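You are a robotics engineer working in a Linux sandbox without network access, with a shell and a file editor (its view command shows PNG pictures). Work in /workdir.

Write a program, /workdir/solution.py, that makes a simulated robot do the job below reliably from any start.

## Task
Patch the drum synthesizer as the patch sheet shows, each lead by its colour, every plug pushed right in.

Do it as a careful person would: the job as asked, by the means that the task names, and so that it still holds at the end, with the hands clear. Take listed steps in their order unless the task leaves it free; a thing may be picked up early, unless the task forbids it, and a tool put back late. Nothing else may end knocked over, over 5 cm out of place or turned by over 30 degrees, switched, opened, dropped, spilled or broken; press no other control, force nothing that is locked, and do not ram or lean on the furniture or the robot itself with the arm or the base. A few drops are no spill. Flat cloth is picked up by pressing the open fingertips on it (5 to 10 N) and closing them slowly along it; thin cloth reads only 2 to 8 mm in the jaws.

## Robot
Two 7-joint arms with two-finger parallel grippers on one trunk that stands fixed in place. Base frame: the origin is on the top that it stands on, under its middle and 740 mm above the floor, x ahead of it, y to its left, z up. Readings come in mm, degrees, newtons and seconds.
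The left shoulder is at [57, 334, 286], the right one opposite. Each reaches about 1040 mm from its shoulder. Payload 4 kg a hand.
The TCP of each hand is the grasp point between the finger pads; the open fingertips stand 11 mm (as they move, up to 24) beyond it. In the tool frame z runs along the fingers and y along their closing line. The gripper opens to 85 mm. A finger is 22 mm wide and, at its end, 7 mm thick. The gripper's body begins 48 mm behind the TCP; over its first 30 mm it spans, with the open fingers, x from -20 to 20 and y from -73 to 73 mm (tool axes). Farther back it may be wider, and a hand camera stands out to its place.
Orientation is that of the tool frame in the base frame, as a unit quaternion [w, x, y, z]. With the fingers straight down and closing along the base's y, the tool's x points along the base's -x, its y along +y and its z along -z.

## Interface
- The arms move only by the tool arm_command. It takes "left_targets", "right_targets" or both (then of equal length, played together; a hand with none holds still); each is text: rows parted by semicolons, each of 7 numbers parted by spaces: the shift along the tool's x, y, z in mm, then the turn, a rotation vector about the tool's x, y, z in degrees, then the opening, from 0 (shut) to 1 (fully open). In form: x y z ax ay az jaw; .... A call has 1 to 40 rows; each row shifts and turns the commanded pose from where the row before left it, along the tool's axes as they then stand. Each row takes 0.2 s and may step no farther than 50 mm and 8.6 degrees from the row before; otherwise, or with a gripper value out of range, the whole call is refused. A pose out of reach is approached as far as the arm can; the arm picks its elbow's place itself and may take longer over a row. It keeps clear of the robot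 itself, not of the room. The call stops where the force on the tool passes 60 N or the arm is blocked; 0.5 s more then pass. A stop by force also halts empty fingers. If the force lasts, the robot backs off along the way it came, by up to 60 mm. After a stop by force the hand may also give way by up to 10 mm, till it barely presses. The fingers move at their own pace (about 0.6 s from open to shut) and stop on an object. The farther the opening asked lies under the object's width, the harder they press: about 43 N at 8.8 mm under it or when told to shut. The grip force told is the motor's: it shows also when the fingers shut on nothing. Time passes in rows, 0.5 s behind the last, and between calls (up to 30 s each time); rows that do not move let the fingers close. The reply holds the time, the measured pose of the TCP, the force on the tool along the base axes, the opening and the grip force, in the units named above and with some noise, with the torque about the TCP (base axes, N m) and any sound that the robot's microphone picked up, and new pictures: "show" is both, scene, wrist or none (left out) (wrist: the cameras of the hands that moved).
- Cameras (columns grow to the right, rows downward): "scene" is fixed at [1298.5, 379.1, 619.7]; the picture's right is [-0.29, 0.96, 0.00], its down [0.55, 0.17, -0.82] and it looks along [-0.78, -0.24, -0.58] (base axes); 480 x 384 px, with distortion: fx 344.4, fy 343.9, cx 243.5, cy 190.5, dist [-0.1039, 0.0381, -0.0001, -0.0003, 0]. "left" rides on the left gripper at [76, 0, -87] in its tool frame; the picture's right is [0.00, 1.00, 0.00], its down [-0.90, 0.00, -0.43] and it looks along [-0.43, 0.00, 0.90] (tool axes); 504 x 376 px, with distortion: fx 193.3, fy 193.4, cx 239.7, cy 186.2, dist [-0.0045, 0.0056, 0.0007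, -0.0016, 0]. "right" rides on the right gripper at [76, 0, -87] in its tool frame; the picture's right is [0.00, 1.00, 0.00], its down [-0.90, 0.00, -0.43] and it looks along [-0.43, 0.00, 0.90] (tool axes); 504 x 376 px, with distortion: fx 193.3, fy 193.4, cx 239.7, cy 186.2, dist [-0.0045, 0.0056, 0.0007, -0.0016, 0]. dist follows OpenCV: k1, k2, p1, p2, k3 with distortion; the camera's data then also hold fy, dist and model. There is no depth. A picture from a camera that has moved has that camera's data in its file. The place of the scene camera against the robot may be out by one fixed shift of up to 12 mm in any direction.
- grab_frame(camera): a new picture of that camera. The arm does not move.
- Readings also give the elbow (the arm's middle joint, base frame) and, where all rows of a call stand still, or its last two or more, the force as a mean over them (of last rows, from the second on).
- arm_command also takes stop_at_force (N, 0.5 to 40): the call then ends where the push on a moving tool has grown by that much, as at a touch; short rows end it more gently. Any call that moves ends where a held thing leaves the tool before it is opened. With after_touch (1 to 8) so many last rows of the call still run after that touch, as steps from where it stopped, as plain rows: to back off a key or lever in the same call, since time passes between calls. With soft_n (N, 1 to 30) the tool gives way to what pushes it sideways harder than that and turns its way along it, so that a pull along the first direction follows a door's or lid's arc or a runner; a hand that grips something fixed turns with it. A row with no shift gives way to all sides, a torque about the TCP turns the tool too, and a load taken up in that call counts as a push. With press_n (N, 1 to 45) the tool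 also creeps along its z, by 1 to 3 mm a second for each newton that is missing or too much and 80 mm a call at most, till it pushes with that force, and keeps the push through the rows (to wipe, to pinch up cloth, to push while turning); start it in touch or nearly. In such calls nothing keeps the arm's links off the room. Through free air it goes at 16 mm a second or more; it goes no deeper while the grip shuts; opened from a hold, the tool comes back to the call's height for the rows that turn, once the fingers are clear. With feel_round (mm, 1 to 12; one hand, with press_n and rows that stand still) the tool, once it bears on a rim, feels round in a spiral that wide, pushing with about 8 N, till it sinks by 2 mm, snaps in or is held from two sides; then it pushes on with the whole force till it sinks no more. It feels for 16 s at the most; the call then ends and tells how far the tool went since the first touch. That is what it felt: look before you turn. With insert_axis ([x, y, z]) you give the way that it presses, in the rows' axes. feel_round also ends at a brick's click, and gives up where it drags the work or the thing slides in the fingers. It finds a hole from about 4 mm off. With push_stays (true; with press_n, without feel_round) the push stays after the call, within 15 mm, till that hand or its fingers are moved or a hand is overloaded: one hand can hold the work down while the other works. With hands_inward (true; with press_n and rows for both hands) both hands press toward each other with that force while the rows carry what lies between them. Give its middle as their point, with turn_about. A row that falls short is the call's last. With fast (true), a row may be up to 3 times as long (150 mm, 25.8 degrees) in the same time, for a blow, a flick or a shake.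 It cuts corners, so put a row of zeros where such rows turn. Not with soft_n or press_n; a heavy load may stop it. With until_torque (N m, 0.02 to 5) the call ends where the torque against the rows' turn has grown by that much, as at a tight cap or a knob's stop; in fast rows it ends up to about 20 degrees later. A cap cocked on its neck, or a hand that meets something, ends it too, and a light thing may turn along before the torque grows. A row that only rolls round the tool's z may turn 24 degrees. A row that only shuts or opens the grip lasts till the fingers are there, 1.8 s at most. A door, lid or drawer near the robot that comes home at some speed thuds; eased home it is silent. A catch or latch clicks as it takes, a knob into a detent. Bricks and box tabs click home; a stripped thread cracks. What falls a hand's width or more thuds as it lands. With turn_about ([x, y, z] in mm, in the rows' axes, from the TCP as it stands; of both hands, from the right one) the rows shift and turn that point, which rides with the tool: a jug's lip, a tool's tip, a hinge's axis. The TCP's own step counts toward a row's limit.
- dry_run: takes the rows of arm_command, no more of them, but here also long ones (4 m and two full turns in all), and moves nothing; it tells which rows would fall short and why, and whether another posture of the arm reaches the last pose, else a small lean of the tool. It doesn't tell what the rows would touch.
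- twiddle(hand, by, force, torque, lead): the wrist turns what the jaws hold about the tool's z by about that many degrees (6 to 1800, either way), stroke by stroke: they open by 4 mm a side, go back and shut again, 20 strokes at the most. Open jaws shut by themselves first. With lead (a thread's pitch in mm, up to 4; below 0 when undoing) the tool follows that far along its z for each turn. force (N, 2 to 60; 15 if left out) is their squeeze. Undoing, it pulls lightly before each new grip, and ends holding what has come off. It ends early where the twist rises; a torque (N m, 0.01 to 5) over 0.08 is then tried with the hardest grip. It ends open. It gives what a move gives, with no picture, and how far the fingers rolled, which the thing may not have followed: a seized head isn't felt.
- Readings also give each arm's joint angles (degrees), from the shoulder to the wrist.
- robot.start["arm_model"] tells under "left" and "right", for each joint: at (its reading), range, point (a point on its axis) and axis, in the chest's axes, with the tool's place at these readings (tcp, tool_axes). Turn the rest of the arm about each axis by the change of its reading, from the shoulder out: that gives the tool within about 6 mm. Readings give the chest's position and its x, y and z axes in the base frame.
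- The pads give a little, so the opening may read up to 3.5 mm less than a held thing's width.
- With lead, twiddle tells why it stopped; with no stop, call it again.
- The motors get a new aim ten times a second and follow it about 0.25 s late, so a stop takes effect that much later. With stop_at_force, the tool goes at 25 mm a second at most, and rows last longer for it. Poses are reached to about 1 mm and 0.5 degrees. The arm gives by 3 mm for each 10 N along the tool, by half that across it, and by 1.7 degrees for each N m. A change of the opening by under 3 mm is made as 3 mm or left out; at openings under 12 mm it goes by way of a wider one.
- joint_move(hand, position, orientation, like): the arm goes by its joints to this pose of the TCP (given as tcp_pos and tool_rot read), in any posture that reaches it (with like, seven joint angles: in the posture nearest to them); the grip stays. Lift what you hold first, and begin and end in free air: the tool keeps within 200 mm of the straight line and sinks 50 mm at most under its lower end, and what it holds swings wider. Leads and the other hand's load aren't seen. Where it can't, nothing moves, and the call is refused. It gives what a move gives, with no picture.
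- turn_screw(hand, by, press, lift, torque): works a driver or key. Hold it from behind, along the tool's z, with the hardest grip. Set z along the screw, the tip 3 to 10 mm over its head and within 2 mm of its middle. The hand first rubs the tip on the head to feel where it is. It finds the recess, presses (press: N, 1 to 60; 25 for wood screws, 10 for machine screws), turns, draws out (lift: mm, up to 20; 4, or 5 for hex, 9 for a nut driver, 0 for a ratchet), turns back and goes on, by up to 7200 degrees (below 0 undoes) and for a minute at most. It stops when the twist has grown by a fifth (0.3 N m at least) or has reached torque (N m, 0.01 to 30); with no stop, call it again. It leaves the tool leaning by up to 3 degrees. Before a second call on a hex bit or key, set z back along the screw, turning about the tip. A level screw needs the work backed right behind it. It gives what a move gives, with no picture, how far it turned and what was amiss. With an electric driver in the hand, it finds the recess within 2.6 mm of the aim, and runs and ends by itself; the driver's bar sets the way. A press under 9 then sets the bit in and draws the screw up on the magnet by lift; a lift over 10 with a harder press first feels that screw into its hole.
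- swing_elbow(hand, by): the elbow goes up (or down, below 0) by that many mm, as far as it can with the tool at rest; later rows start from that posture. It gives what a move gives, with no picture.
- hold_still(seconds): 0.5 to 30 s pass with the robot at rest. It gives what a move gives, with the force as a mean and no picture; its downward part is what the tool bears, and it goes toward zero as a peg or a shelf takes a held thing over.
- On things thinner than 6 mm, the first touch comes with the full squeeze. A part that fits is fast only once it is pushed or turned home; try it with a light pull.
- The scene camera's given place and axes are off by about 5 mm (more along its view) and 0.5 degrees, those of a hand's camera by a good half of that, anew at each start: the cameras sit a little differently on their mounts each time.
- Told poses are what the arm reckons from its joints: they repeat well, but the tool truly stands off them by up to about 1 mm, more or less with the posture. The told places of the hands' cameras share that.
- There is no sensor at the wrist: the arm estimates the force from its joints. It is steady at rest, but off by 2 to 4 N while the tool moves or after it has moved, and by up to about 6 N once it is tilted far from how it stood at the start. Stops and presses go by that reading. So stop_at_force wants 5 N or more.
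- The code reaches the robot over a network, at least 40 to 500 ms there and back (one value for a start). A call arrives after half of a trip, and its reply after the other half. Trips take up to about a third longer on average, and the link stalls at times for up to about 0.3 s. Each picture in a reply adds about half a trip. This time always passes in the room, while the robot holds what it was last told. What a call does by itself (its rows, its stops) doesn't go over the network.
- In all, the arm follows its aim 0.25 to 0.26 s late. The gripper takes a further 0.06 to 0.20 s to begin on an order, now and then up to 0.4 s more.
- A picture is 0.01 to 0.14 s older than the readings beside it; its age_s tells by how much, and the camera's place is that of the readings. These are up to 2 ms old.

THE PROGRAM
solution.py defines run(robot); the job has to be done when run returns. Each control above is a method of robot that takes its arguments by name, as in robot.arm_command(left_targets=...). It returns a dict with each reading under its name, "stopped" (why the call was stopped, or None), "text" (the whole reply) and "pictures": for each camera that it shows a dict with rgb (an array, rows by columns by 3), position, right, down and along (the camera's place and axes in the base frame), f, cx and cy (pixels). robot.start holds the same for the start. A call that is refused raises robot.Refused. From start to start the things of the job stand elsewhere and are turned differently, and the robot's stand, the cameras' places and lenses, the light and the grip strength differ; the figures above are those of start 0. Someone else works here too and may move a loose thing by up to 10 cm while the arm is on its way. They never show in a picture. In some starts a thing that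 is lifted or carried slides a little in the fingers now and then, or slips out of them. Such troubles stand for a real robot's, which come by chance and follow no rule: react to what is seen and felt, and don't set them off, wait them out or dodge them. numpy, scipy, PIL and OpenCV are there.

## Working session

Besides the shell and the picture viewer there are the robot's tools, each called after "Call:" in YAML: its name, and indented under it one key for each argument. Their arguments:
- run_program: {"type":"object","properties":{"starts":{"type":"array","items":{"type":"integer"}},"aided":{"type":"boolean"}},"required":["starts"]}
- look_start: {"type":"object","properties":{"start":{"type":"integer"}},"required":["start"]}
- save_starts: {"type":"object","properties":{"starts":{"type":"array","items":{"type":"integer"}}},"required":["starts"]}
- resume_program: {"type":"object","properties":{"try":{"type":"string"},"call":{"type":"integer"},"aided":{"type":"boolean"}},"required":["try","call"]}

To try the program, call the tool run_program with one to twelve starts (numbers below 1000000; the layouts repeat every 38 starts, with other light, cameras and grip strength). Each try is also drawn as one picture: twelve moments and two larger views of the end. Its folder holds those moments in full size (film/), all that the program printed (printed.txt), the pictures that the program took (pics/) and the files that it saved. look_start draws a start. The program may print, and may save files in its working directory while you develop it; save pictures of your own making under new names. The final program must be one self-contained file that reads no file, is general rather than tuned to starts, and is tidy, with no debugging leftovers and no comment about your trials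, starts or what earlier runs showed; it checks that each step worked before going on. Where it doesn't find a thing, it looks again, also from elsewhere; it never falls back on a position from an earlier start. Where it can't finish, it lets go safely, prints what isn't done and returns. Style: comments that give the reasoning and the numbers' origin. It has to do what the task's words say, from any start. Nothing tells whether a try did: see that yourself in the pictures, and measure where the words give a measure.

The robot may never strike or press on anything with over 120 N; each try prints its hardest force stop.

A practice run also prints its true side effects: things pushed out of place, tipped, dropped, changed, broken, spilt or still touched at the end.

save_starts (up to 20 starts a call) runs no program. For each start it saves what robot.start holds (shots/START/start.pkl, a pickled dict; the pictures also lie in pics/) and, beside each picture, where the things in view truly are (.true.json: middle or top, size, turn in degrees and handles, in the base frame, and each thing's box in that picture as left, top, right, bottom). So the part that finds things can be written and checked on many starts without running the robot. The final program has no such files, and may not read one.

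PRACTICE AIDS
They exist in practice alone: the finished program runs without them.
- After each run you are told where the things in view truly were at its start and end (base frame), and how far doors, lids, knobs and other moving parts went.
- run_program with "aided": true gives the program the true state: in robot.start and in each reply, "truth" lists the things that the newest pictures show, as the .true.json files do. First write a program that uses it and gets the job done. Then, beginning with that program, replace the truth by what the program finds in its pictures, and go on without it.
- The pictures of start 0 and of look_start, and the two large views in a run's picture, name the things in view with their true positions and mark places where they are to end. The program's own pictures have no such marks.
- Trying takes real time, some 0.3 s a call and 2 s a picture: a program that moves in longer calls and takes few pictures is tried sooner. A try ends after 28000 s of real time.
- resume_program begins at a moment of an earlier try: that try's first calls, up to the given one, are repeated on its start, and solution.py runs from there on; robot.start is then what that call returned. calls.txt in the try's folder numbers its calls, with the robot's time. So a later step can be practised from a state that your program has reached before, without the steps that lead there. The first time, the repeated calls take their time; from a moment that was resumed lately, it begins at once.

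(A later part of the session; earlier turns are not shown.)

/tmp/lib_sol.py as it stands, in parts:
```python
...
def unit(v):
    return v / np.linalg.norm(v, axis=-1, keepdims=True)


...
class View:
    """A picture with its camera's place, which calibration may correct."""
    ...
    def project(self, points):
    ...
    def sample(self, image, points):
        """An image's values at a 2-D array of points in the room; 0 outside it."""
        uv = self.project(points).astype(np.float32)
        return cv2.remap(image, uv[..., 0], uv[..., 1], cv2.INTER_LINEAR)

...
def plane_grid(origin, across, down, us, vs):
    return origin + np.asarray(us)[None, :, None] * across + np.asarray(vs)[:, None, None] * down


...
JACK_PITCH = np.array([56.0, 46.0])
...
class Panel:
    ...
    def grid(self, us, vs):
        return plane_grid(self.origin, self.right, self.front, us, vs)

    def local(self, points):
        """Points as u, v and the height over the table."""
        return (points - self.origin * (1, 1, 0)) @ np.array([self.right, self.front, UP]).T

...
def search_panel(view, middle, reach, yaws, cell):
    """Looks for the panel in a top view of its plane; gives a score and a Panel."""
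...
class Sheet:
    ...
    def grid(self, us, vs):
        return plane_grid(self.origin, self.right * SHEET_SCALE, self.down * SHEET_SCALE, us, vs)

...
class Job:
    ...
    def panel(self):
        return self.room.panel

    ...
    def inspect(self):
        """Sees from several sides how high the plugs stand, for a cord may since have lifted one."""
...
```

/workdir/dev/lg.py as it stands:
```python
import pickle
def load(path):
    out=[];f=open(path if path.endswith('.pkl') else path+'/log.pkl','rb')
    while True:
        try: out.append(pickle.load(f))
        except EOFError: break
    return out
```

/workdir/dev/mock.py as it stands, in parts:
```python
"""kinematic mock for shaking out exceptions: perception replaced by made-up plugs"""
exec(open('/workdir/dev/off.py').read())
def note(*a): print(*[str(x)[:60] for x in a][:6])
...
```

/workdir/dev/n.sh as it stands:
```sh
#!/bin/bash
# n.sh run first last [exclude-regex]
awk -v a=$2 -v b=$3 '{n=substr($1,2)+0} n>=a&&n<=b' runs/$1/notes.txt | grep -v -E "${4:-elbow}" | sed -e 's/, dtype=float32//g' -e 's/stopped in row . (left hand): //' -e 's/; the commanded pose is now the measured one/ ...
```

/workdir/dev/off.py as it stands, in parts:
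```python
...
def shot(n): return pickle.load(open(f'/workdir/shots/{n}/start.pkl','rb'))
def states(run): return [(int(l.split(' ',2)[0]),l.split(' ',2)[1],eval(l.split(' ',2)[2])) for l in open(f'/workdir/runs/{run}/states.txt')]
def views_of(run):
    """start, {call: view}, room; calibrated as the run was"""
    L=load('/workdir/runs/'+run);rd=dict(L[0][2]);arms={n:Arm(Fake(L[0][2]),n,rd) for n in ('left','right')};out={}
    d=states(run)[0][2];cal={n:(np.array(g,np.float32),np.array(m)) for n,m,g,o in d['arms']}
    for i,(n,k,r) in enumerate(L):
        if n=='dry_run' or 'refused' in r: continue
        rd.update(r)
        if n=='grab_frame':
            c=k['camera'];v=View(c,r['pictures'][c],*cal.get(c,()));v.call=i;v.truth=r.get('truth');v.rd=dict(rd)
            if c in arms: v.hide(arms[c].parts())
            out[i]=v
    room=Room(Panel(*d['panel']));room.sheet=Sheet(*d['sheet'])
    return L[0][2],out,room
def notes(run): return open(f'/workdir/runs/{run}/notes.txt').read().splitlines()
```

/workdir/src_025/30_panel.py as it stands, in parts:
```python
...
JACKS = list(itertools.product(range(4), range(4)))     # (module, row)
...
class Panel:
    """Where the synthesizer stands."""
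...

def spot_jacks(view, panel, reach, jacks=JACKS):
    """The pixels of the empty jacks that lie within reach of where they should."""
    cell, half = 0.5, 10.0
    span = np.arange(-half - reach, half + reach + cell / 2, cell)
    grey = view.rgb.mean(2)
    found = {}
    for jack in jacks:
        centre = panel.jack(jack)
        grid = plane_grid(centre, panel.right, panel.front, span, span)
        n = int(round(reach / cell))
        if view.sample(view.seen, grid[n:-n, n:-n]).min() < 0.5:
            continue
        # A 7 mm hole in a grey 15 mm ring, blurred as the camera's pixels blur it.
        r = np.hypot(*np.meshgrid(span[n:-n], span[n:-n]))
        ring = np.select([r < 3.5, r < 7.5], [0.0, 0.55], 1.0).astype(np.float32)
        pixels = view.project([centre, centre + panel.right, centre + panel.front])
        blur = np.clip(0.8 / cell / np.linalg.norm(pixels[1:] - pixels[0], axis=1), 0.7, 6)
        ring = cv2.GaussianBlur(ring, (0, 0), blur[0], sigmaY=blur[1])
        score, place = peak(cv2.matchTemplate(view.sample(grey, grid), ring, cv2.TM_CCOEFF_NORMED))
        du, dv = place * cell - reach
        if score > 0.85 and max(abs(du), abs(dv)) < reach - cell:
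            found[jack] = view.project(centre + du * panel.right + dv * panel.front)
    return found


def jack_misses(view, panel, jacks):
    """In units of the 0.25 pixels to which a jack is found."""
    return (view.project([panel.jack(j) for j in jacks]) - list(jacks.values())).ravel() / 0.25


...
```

View /workdir/v/a.png

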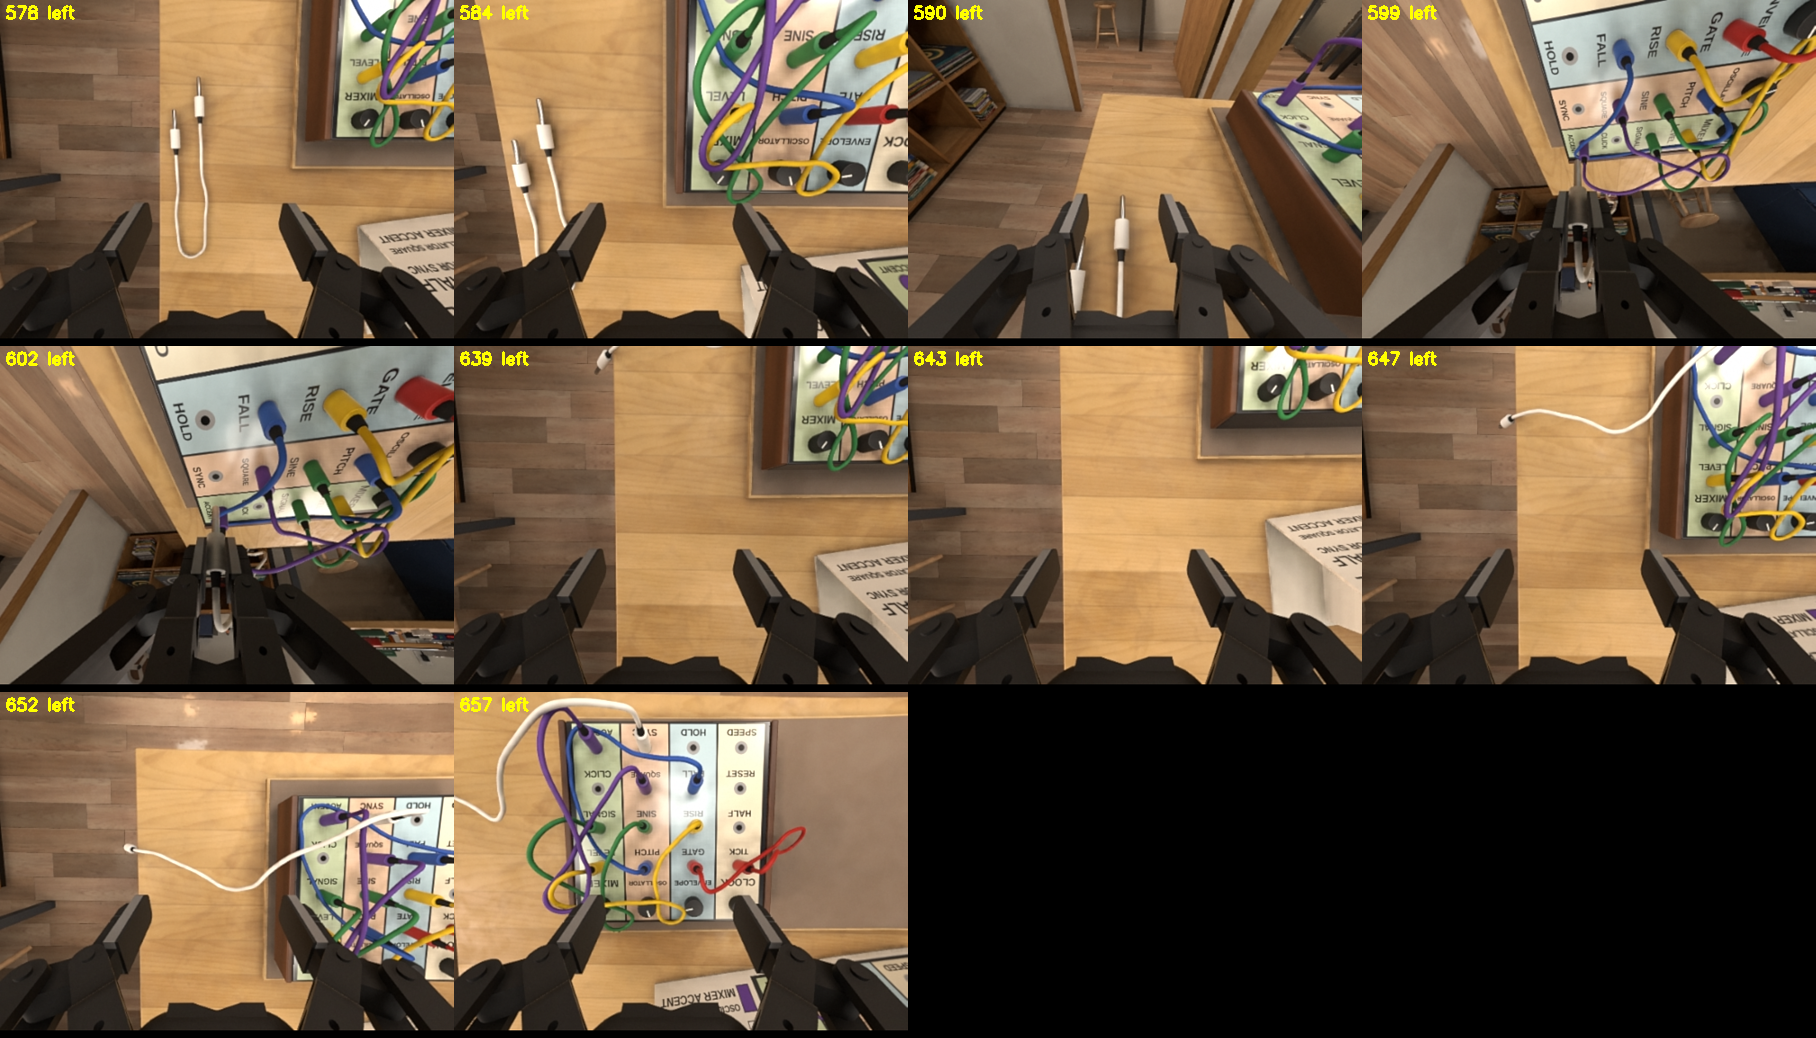

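```bash
cd /workdir; cat > dev/second.py <<'E'
import glob,re,sys
for run in sorted(sum([glob.glob(f'/workdir/runs/{p}_*') for p in sys.argv[2:]],[])):
    out=[]
    for l in open(run+'/notes.txt'):
        w=l.split()
        if '=== step' in l: col=w[-1]
        if '=== inspect' in l: col=None
        if w[2:4]==['seen',sys.argv[1]]:
            out.append('['+' '.join('%d,%d@%s'%(float(a),float(b),c) for a,b,c in re.findall(r'\(\[\s*(-?[\d.]+),\s*(-?[\d.]+),\s*[\d.]+\]\), (-?\d+)',l))+']')
        elif w[2:3]==['plan'] and col==sys.argv[1]: out.append(w[3][0]+re.search(r'lean=(\d+)',l).group(1))
        elif w[2:3]==['lay'] and col==sys.argv[1]: out.append('lay'+','.join(re.findall(r'-?\d+',l.split('lay')[1])[:2]))
        elif w[2:3]==['entry'] and col==sys.argv[1] and out[-1][0]!='E': out.append('E'+w[3][1]+w[4][0])
        elif w[2:3]==['TROUBLE'] and col==sys.argv[1]: out.append('T')
    print(run.split('start')[-1],' '.join(out)[:210])
E
python dev/second.py white 024 025; echo; python dev/second.py red 024 025
```

```text
1 [369,49@23 391,0@21] d63 E23 [366,53@86] d63 T [361,57@77] b20 lay375,0 [377,1@110] d63 E01
10 [285,-52@91] d58 E23 [258,-102@106] d48 E01
2 [180,113@-100] r20 T [384,-85@8 416,-135@8] d63 E23 [359,0@101] d63 E01
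28 [334,-41@34] d63 E23 [373,-22@120] d63 E01
3 [378,-73@19 400,-129@19] d63 E23 [360,-6@107] d63 E01
31 [337,-38@-29 393,-57@-29] d63 E23 [375,58@81] d63 E01
5 [385,-149@9 417,-198@9] d63 E23 [356,-18@108] d63 E01
6 [374,-149@8 341,-99@9] d63 E23 [355,-19@108] d58 E01
7 [385,-59@-17 434,-92@-14] d63 E23 [371,33@99] d63 T [374,33@93] b20 lay375,-0 [376,-2@105] d63 E01
8 [180,155@-92] b0 T [389,-97@2] d63 E23 [365,10@100] d58 E01
47 [322,-154@2 359,-200@2] d63 E23 [354,-36@112] d58 E01
49 [406,-81@12 434,-134@13] d63 E23 [358,3@102] d53 E01
50 [352,-1@13 379,-54@13] d63 E23 [372,32@95] d63 lay375,0 [380,1@101] d58 E01
51 [325,-90@-7 359,-135@0] d58 E23 [360,-7@105] d58 E01
53 [343,-42@6 376,-91@7] d63 E23 [365,7@112] d63 T [392,1@100] d63 E01
54 [355,22@31 359,-38@35] d63 E23 [357,67@117] d63 T [357,66@115] b40 lay375,0 [376,5@129] d58 T [377,6@131] b20 lay375,-30 [372,-22@144] d58 T [372,-21@144] b20 lay375,-60 [362,-42@148] d63 T [363,-42@149] b20 la
55 [369,-145@3 407,-192@2] d63 E23 [354,-24@112] d58 E01
56 [365,-23@3 402,-70@3] d63 E23 [-12,-28@75] r0 T [147,88@-68] [149,103@-48] [-12,-27@73] [172,73@160] [72,124@131] [-22,17@83] d63 T [35,132@-98] [175,157@-95] [171,73@159] [-13,-27@68] r0 T [-8,100@68] [149,103
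57 [384,-53@4 419,-102@5] d63 T [384,-53@4 419,-102@5] d63 E23 [311,24@104] d44 E01
58 [238,-118@90 270,-71@82] b20 lay310,-60 [239,-119@87 295,-72@62] d44 E23 [232,-122@119] b20 lay375,-60 [333,-44@95] d48 E01
59 [330,-48@-24 384,-74@-25] d63 E23 [361,33@93] d53 E01
63 [398,-44@16 372,8@12] d63 E23 [373,39@92] d63 E01

1 [255,-44@-2 304,-101@-2] d63 E10 [269,-53@71] b20 lay-230,-60 [-219,-63@-89] d63 E00
10 [265,-50@-9 325,-91@2] d63 E10 [340,16@51] d63 lay-230,-0 [-223,-9@-79] d58 E00
2 [297,-56@13 324,-108@14] d58 E10 [313,-70@86] d44 E00
28 [267,-135@21 282,-194@19] d63 lay310,30 [325,-139@71 316,32@24] d63 E10 [302,-111@102] d53 E00
3 [266,-72@14 292,-125@15] d63 E10 [305,-90@97] b20 lay-230,-60 [-211,-61@-80] d63 E00
31 [264,-118@-8 309,-157@-9] d63 E10 [300,-95@97] d44 E00
5 [267,-97@18 290,-152@19] d63 E10 [291,-111@107] b20 lay-230,-60 [-188,-72@-98] d58 E00
6 [249,-95@4 284,-142@5] d58 E10 [292,-83@93] b20 T [309,-78@97] r20 lay-230,-60 [-221,-55@-110] d63 E00
7 [311,-120@-12 358,-156@-11] d63 E10 [317,-71@86] d44 E00
8 [295,-40@-2 335,-85@-2] d63 E10 [317,-54@79] d53 E00
47 [250,-58@3 287,-106@3] d63 E10 [294,-67@82] b20 lay-230,-60 [-210,-62@-79] d63 E00
49 [318,-45@9 349,-96@9] d63 E10 [313,-60@85] b20 lay-230,-60 [-161,-61@-73] d58 E00
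50 [271,-87@12 298,-139@13] d63 E10 [281,-85@94] b20 lay-230,-60 [-196,-62@-78] d58 E00
51 [263,-136@0 300,-183@2] d63 E10 [269,-114@99] d58 E00
53 [260,-68@16 284,-122@16] d58 E10 [295,-73@87] b20 lay-230,-60 [-169,-63@-74] d53 E00
54 [273,-69@15 297,-123@15] d63 E10 [290,-100@43] d63 lay-230,-60 [-217,-62@-84] d63 E00
55 [273,-73@-13 320,-110@-10] d63 E10 [316,-63@82] d48 E00
56 [272,-81@25 286,-139@26] d58 E10 [303,-97@98] d44 E00
57 [265,-58@-7 310,-97@-7] d58 E10 [311,-31@69] d44 E00
58 [270,-117@-16 320,-149@-17] d63 E10 [300,-112@46] d63 E00
59 [260,-141@-12 307,-178@-12] d63 E10 [294,-104@101] d44 E00
63 [253,-26@-7 291,-76@20] d58 E10 [288,-5@99] b20 T [285,-8@64] d58 E00
```

```bash
cd /workdir; ls shots | sort -n | tr '\n' ' '; cat > /tmp/q.py <<'E'
exec(open('/workdir/dev/off.py').read())
ims=[]
for s in range(38):
    st=shot(s);v=View('scene',st['pictures']['scene'])
    sc,P=search_panel(v,(500,0),600,range(0,360,4),4) if not ims or s==19 or 1 else None
    g=plane_grid(P.origin*(1,1,0),P.right,P.front,np.arange(180,560,2.0),np.arange(-380,260,2.0))
    im=v.sample(v.rgb,g).astype(np.uint8)[:,:,::-1].copy();cv2.putText(im,str(s),(5,18),0,0.6,(0,0,255),2);ims.append(im)
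while len(ims)%10:ims.append(ims[0]*0)
cv2.imwrite('v/a.png',np.vstack([np.hstack(ims[i:i+10]) for i in range(0,len(ims),10)]))
E
time python /tmp/q.py
```

```text
0 1 2 3 4 5 6 7 8 9 10 11 12 13 14 15 16 17 18 19 20 21 22 23 24 25 26 27 28 29 30 31 32 33 34 35 36 37 
real	0m54.974s
user	0m54.385s
sys	0m0.580s
```

View /workdir/v/a.png

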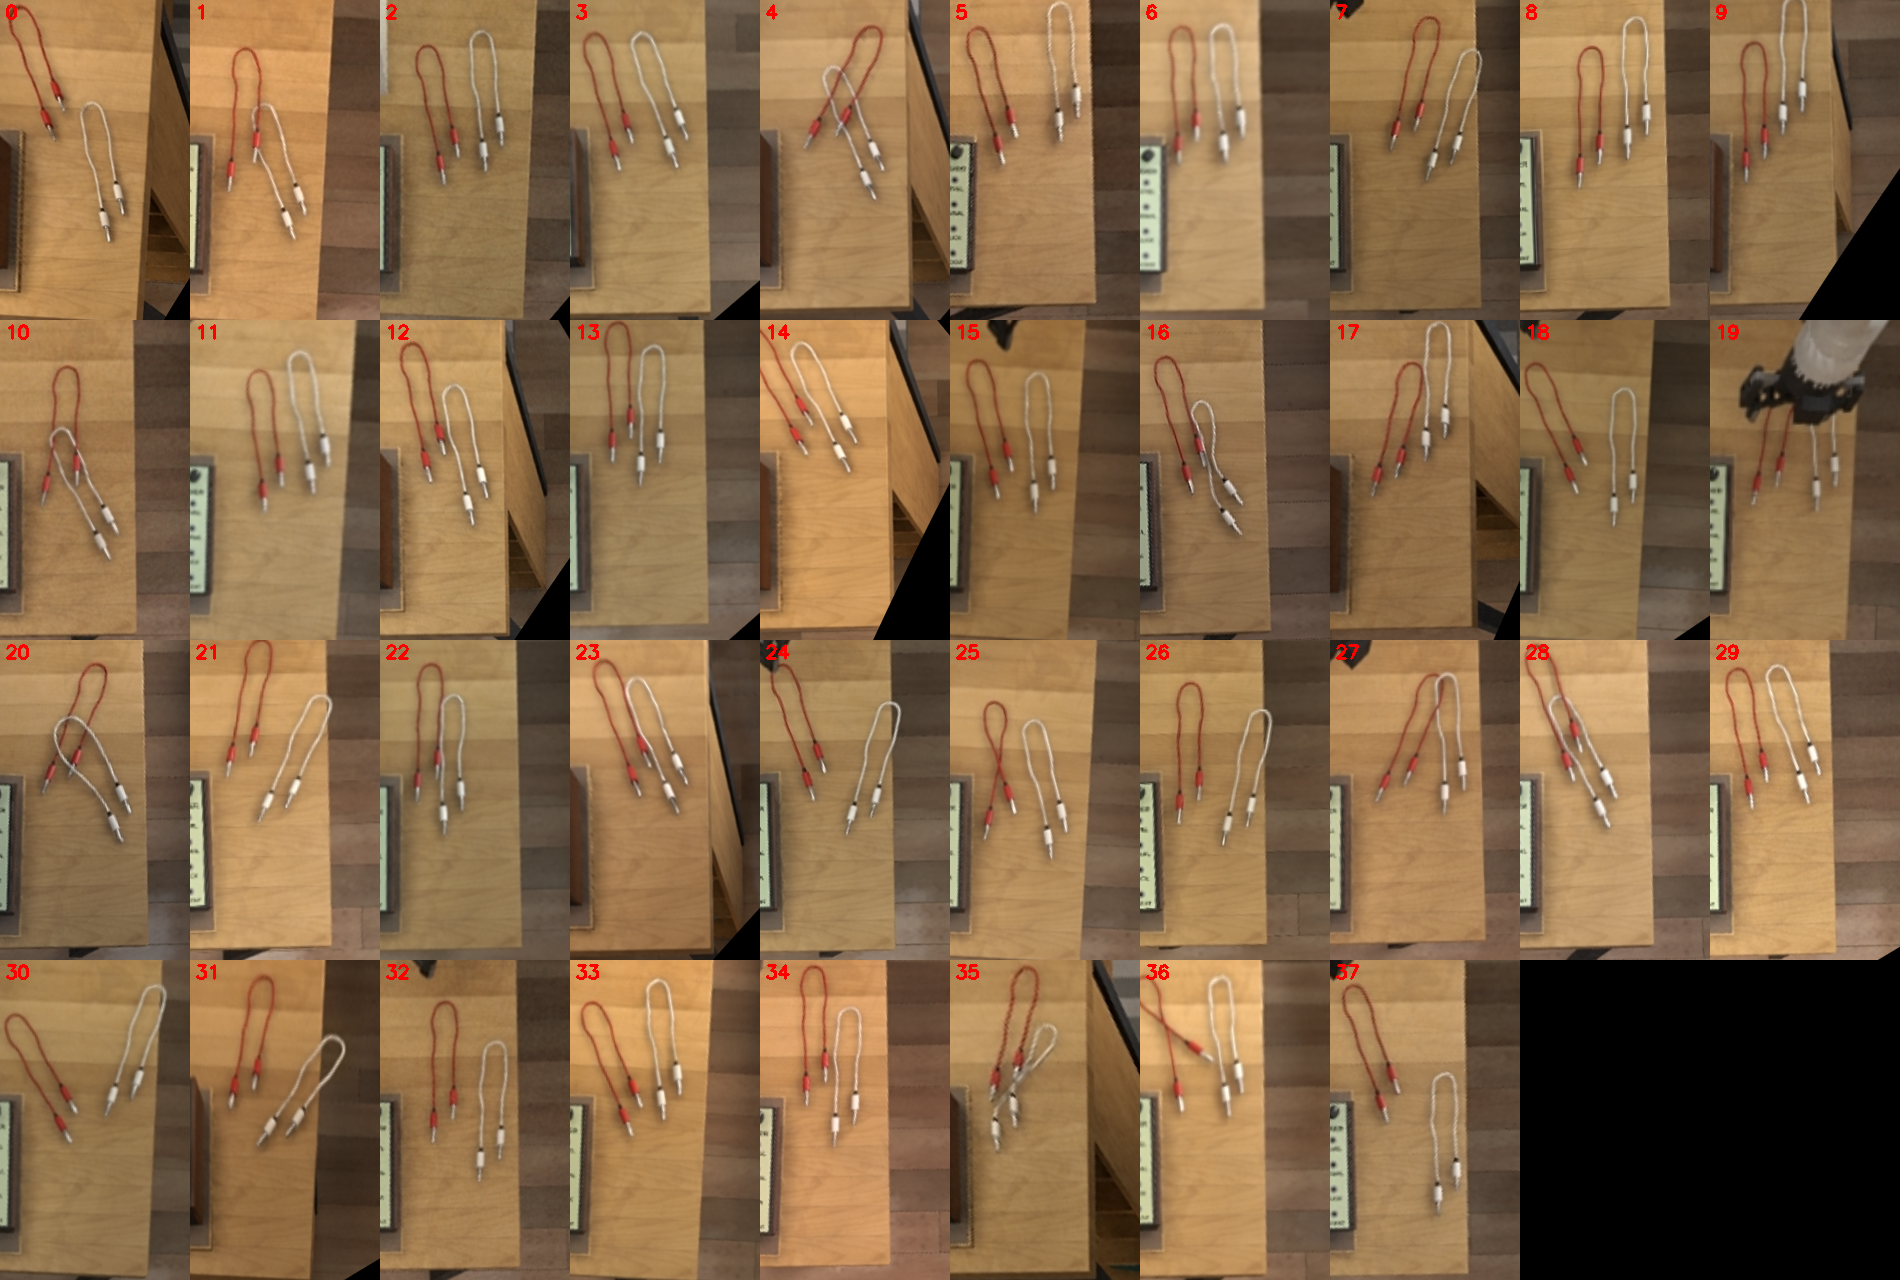

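```bash
cd /workdir; grep -E "follow" runs/025_start58/notes.txt | awk '{print $1,$4,$5,$6,$7,$8,$9,$10}' | tr '\n' ';' | cut -c1-1500; echo; dev/n.sh 025_start58 1066 1092 "elbow" 130; cat > /tmp/q.py <<'E'
exec(open('/workdir/dev/off.py').read())
import inspect
src2=inspect.getsource(spot_jacks) if 0 else None
code=open('/workdir/src/30_panel.py').read();a=code.index('def spot_jacks');b=code.index('def jack_misses')
exec(code[a:b].replace('spot_jacks','spot2').replace("if score > 0.85 and max(abs(du), abs(dv)) < reach - cell:\n            found[jack] = view.project(centre + du * panel.right + dv * panel.front)","found[jack]=(round(float(score),2),round(float(du),1),round(float(dv),1))"))
for run,calls in (('025_start49',(931,934,939,942)),('025_start58',range(1508,1535))):
    st,V,*_=views_of(run)
    S=states(run)
    for c in calls:
        if c not in V: continue
        d=[s for s in S if s[0]<=c][-1][2];P=Panel(*d['panel'])
        print(run,c,spot2(V[c],P,4 if '49' in run else 12,[j for j in JACKS if j not in d['seated']]))
E
sed -n 20,40p dev/off.py; python /tmp/q.py
```

```text
#50 12 True [0.7 0.1] 0.01 0.08 ;#53 14 True [0.5 0.2] 0.06 0.17 ;#101 9 True [0.5 0. ] -0.02 0.06;#104 8 True [ 0.6 -0.2] -0.06 0.14;#155 9 True [0.9 0.1] -0.03 0.21 ;#158 9 True [0.8 0.3] -0.01 0.29 ;#210 2 False [0.8 0.5] 0.15 0.01 ;#213 3 False [0.8 0.5] 0.03 0.02 ;#287 8 False [1. 0.5] -0.08 0.11 ;#290 9 True [0.8 1. ] -0.10 0.38;#508 2 False [1.5 0.9] -0.15 0.01 ;#511 4 False [1.6 1.1] -0.09 0.18 ;#562 5 True [1.5 1. ] -0.12 0.20;#565 4 True [1.6 0.8] -0.08 0.23 ;#615 2 False [1.3 0.9] -0.00 0.01 ;#618 2 False [1.6 1. ] -0.12 0.02;#667 6 False [1.3 1.3] -0.05 0.20 ;#670 6 False [1.6 1.2] -0.11 0.29 ;#743 4 True [-0.1 1.7] -0.04 0.05 ;#746 4 True [0.3 1.8] -0.23 0.08 ;#820 1 True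 [2.4 0. ] -0.07 0.00;#823 2 True [3.4 0.6] -1.07 0.03 ;#900 failed      ;#903 failed      ;#908 3 True [-1.4 1.6] -0.23 0.16 ;#911 failed      ;#986 3 False [0.6 0.9] -0.19 0.12 ;#1534 failed      ;#1534 failed      ;#1534 failed      ;#1534 failed      ;#1565 failed      ;#1565 failed      ;#1565 failed      ;#1565 failed      ;#1596 failed      ;#1596 failed      ;#1596 failed      ;#1596 failed      ;#1627 failed      ;#1627 failed      ;#1627 failed      ;#1627 failed      ;

#1066 2142s stop F [578.8 112.8 118.4] -58.15 0.41 [ 4.3 -2. -0.9] to [573.2 118.4 106.5]
#1066 2142s touch 4.90 5 12 10.70 [ 4.3 -2. -0.9]
#1069 2145s stop F [578.7 114.4 122. ] -57.80 0.40 [ 3.4 -0.8 -0.8] to [573.2 118.4 123.5]
#1070 2146s stop F [577.9 114.1 124.2] -58.15 0.76 [ 4.5 -1. -1.4] to [573.2 118.4 123.5]
#1071 2148s stop F [578.1 115. 125.4] -58.15 0.70 [ 5.4 -1.4 -2.7] to [562.5 135.3 124.2]
#1072 2149s stop F [578. 115.4 124.4] -58.05 0.72 [ 7. 0.1 -2.3] to [562.5 135.3 124.2]
#1073 2150s stop F [577.2 116.6 116.2] -58.41 0.84 [ 6.6 0.2 -0.4] to [562.5 135.3 82.5]
#1074 2152s stop F [577.5 117.6 112.1] -58.66 1.31 [ 3.4 -3.3 -0.9] to [562.5 135.3 82.5]
#1077 2155s stop F [565.5 131.6 118.2] -57.13 -0.20 [ 3.7 -0.9 -0.7] to [566.3 129.4 82.5]
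#1078 2156s stop F [566.3 131. 117.4] -57.23 0.20 [ 2.6 0.7 -1.6] to [566.3 129.4 82.5]
#1080 2158s stop F [566.2 131.6 124.8] -57.80 0.15 [ 4.7 -1.8 -2.5] to [556.1 145.5 124. ]
#1081 2160s stop F [566. 131.6 124.7] -58.00 0.35 [ 5. -2.8 -1.6] to [556.1 145.5 124. ]
#1082 2161s stop F [565.6 131.9 117.2] -58.15 0.77 [ 3.5 -3.1 -1.5] to [556.1 145.5 82.5]
#1083 2162s stop F [565.9 131.7 117.3] -58.15 1.12 [ 3.7 -3. -1.1] to [556.1 145.5 82.5]
#1085 2167s comb 1 33.30 32 [-1.2 1.9 0.9]
#1090 2172s stop F [573. 116.7 117.7] -57.74 0.26 [-0.2 -0.2 2.1] to [573.2 118.4 106.5]
#1090 2172s touch 4.20 5 0 10.00 [-0.2 -0.2 2.1]
#1091 2173s no relief 3.00
        if n=='dry_run' or 'refused' in r: continue
        rd.update(r)
        if n=='grab_frame':
            c=k['camera'];v=View(c,r['pictures'][c],*cal.get(c,()));v.call=i;v.truth=r.get('truth');v.rd=dict(rd)
            if c in arms: v.hide(arms[c].parts())
            out[i]=v
    room=Room(Panel(*d['panel']));room.sheet=Sheet(*d['sheet'])
    return L[0][2],out,room
def notes(run): return open(f'/workdir/runs/{run}/notes.txt').read().splitlines()
025_start49 931 {(3, 0): (0.53, 0.2, -3.4), (3, 2): (0.71, -1.5, -0.2)}
025_start49 934 {(3, 0): (0.41, -1.9, 4.0), (3, 2): (0.54, -1.0, 2.1)}
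025_start49 939 {(1, 3): (0.65, -2.3, 0.5), (3, 0): (0.7, -0.3, -0.1), (3, 2): (0.78, -0.5, 0.1)}
025_start49 942 {(1, 3): (0.67, -4.0, -4.0), (3, 0): (0.6, -2.2, 1.0), (3, 2): (0.5, 1.0, -0.2)}
025_start58 1516 {(0, 2): (0.42, -9.9, 0.6), (0, 3): (0.37, -7.6, -12.0), (1, 1): (0.43, 9.5, 4.8), (1, 3): (0.9, -12.0, -1.2), (3, 2): (0.56, -4.7, 6.4)}
025_start58 1521 {(0, 2): (0.4, -8.0, -8.9), (0, 3): (0.51, -2.5, 9.4), (1, 1): (0.75, 8.3, 5.0), (1, 3): (0.94, -12.0, -1.5), (3, 2): (0.57, -12.0, -8.6)}
025_start58 1528 {(0, 2): (0.51, 7.0, 12.0), (0, 3): (0.51, 6.0, -1.9), (1, 1): (0.48, -12.0, -6.1), (1, 3): (0.97, -12.0, -1.4), (3, 2): (0.39, 0.1, -5.4)}
025_start58 1534 {(0, 2): (0.46, 4.6, -12.0), (0, 3): (0.53, 9.1, 12.0), (1, 1): (0.41, 2.2, 12.0), (1, 3): (0.6, -1.4, 11.6), (3, 2): (0.38, -12.0, -9.8)}
```

```bash
cd /workdir; cat > /tmp/q.py <<'E'
exec(open('/workdir/dev/off.py').read())
ims=[]
for run,calls in (('025_start49',(931,934,939,942)),('025_start58',(900,903,911,1516))):
    st,V,*_=views_of(run);S=states(run)
    for c in calls:
        d=[s for s in S if s[0]<=c][-1][2];P=Panel(*d['panel'])
        g=P.grid(np.arange(-40,210,0.55),np.arange(-75,170,0.55));v=V[c]
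        im=(v.sample(v.rgb,g)*(0.5+0.5*v.sample(v.seen,g))[...,None]).clip(0,255).astype(np.uint8)[:,:,::-1].copy()
        for j in JACKS:
            if j not in d['seated']: cv2.circle(im,(int((j[0]*56+40)/.55),int((j[1]*46+75)/.55)),20,(255,0,255),1)
        cv2.putText(im,str(c),(5,18),0,0.6,(0,0,255),2);ims.append(im)
cv2.imwrite('v/a.png',np.vstack([np.hstack(ims[i:i+4]) for i in range(0,len(ims),4)]))
E
python /tmp/q.py
```

```text
(no output)
```

View /workdir/v/a.png

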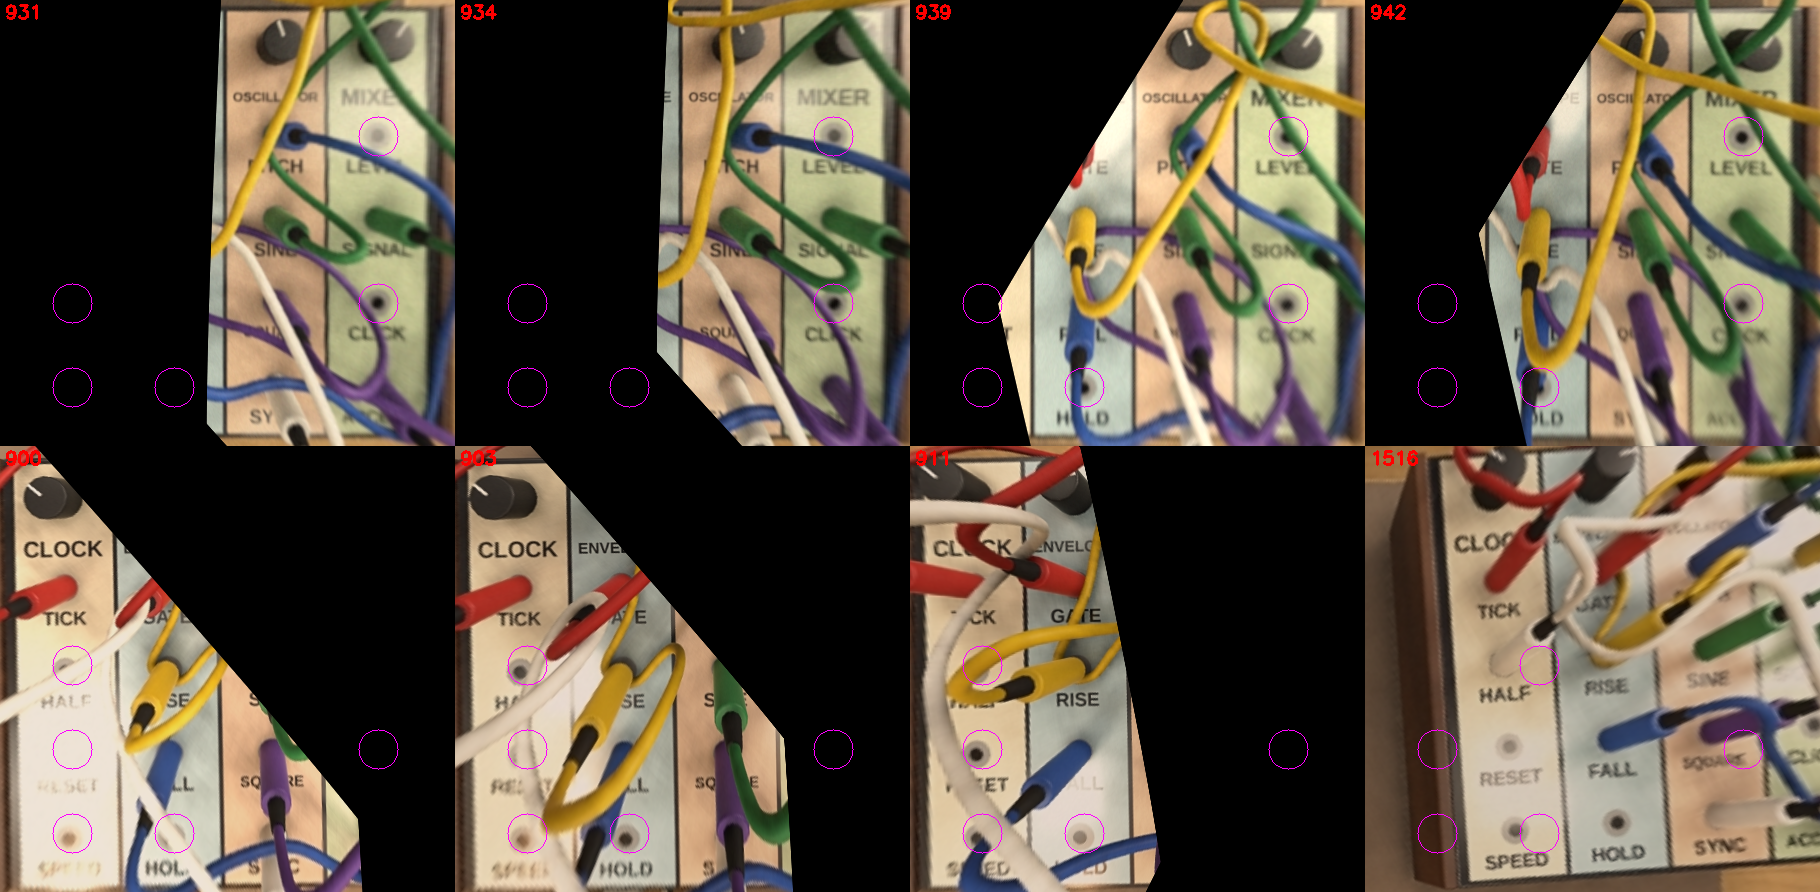

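```bash
cd /workdir; cat > /tmp/q.py <<'E'
exec(open('/workdir/dev/off.py').read())
ims=[]
for run,j,e in (('025_start49',(1,1),748),('025_start53',(3,0),364),('025_start57',(1,0),548),('025_start47',(3,3),426),('025_start58',(1,1),294),('025_start58',(1,0),674),('025_start58',(3,1),217),('025_start50',(3,1),212)):
    st,V,*_=views_of(run);S=states(run)
    for c in [c for c in V if c<e][-2:]:
        d=[s for s in S if s[0]<=c][-1][2];P=Panel(*d['panel']);v=V[c]
        sp=np.arange(-55,55,0.3);g=P.grid(j[0]*56+sp,j[1]*46+sp)
        im=(v.sample(v.rgb,g)*(0.5+0.5*v.sample(v.seen,g))[...,None]).clip(0,255).astype(np.uint8)[:,:,::-1].copy()
        cv2.circle(im,(183,183),32,(255,0,255),1);q=P.local(v.position)[:2]-JACK_PITCH*j;q=unit(q)*60+183;cv2.circle(im,tuple(map(int,q)),4,(255,0,255),-1)
        cv2.putText(im,f'{run[9:]} {j} {c}',(5,18),0,0.6,(0,0,255),2);ims.append(im)
cv2.imwrite('v/a.png',np.vstack([np.hstack(ims[i:i+4]) for i in range(0,len(ims),4)]))
E
python /tmp/q.py; for x in "53 364 480" "57 548 680"; do set -- $x; grep -E "touch|comb" runs/025_start$1/notes.txt | awk -v a=$2 -v b=$3 '{n=substr($1,2)+0} n>=a&&n<=b{printf "%s %s %s %s %s| ", $1,$3,$4,$5,$6}'; echo; done
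```

```text
#370 touch 9.00 5 0| #381 touch 2.90 10 12| #390 comb -1 1.50 20| #396 touch 2.70 5 0| #407 touch 2.90 10 12| #414 comb -1 1.50 20| #419 touch 3.10 5 0| #430 touch 3.80 10 12| #439 comb 1 1.50 20| #444 touch 4.10 5 0| #455 touch 3.10 10 12| #471 comb 1 6.00 32| #476 touch 3.20 5 0| 
#554 touch 10.20 5 0| #562 touch 0.50 5 12| #579 comb -1 1.50 32| #585 touch 2.00 5 0| #593 touch 2.10 5 12| #600 comb -1 1.50 20| #605 touch 1.90 5 0| #613 touch 2.00 5 12| #625 comb 1 1.50 13| #630 touch 2.20 5 0| #638 touch 3.10 5 12| #647 comb 1 1.50 20| #652 touch 3.00 5 0| #660 touch -0.70 5 12| 
```

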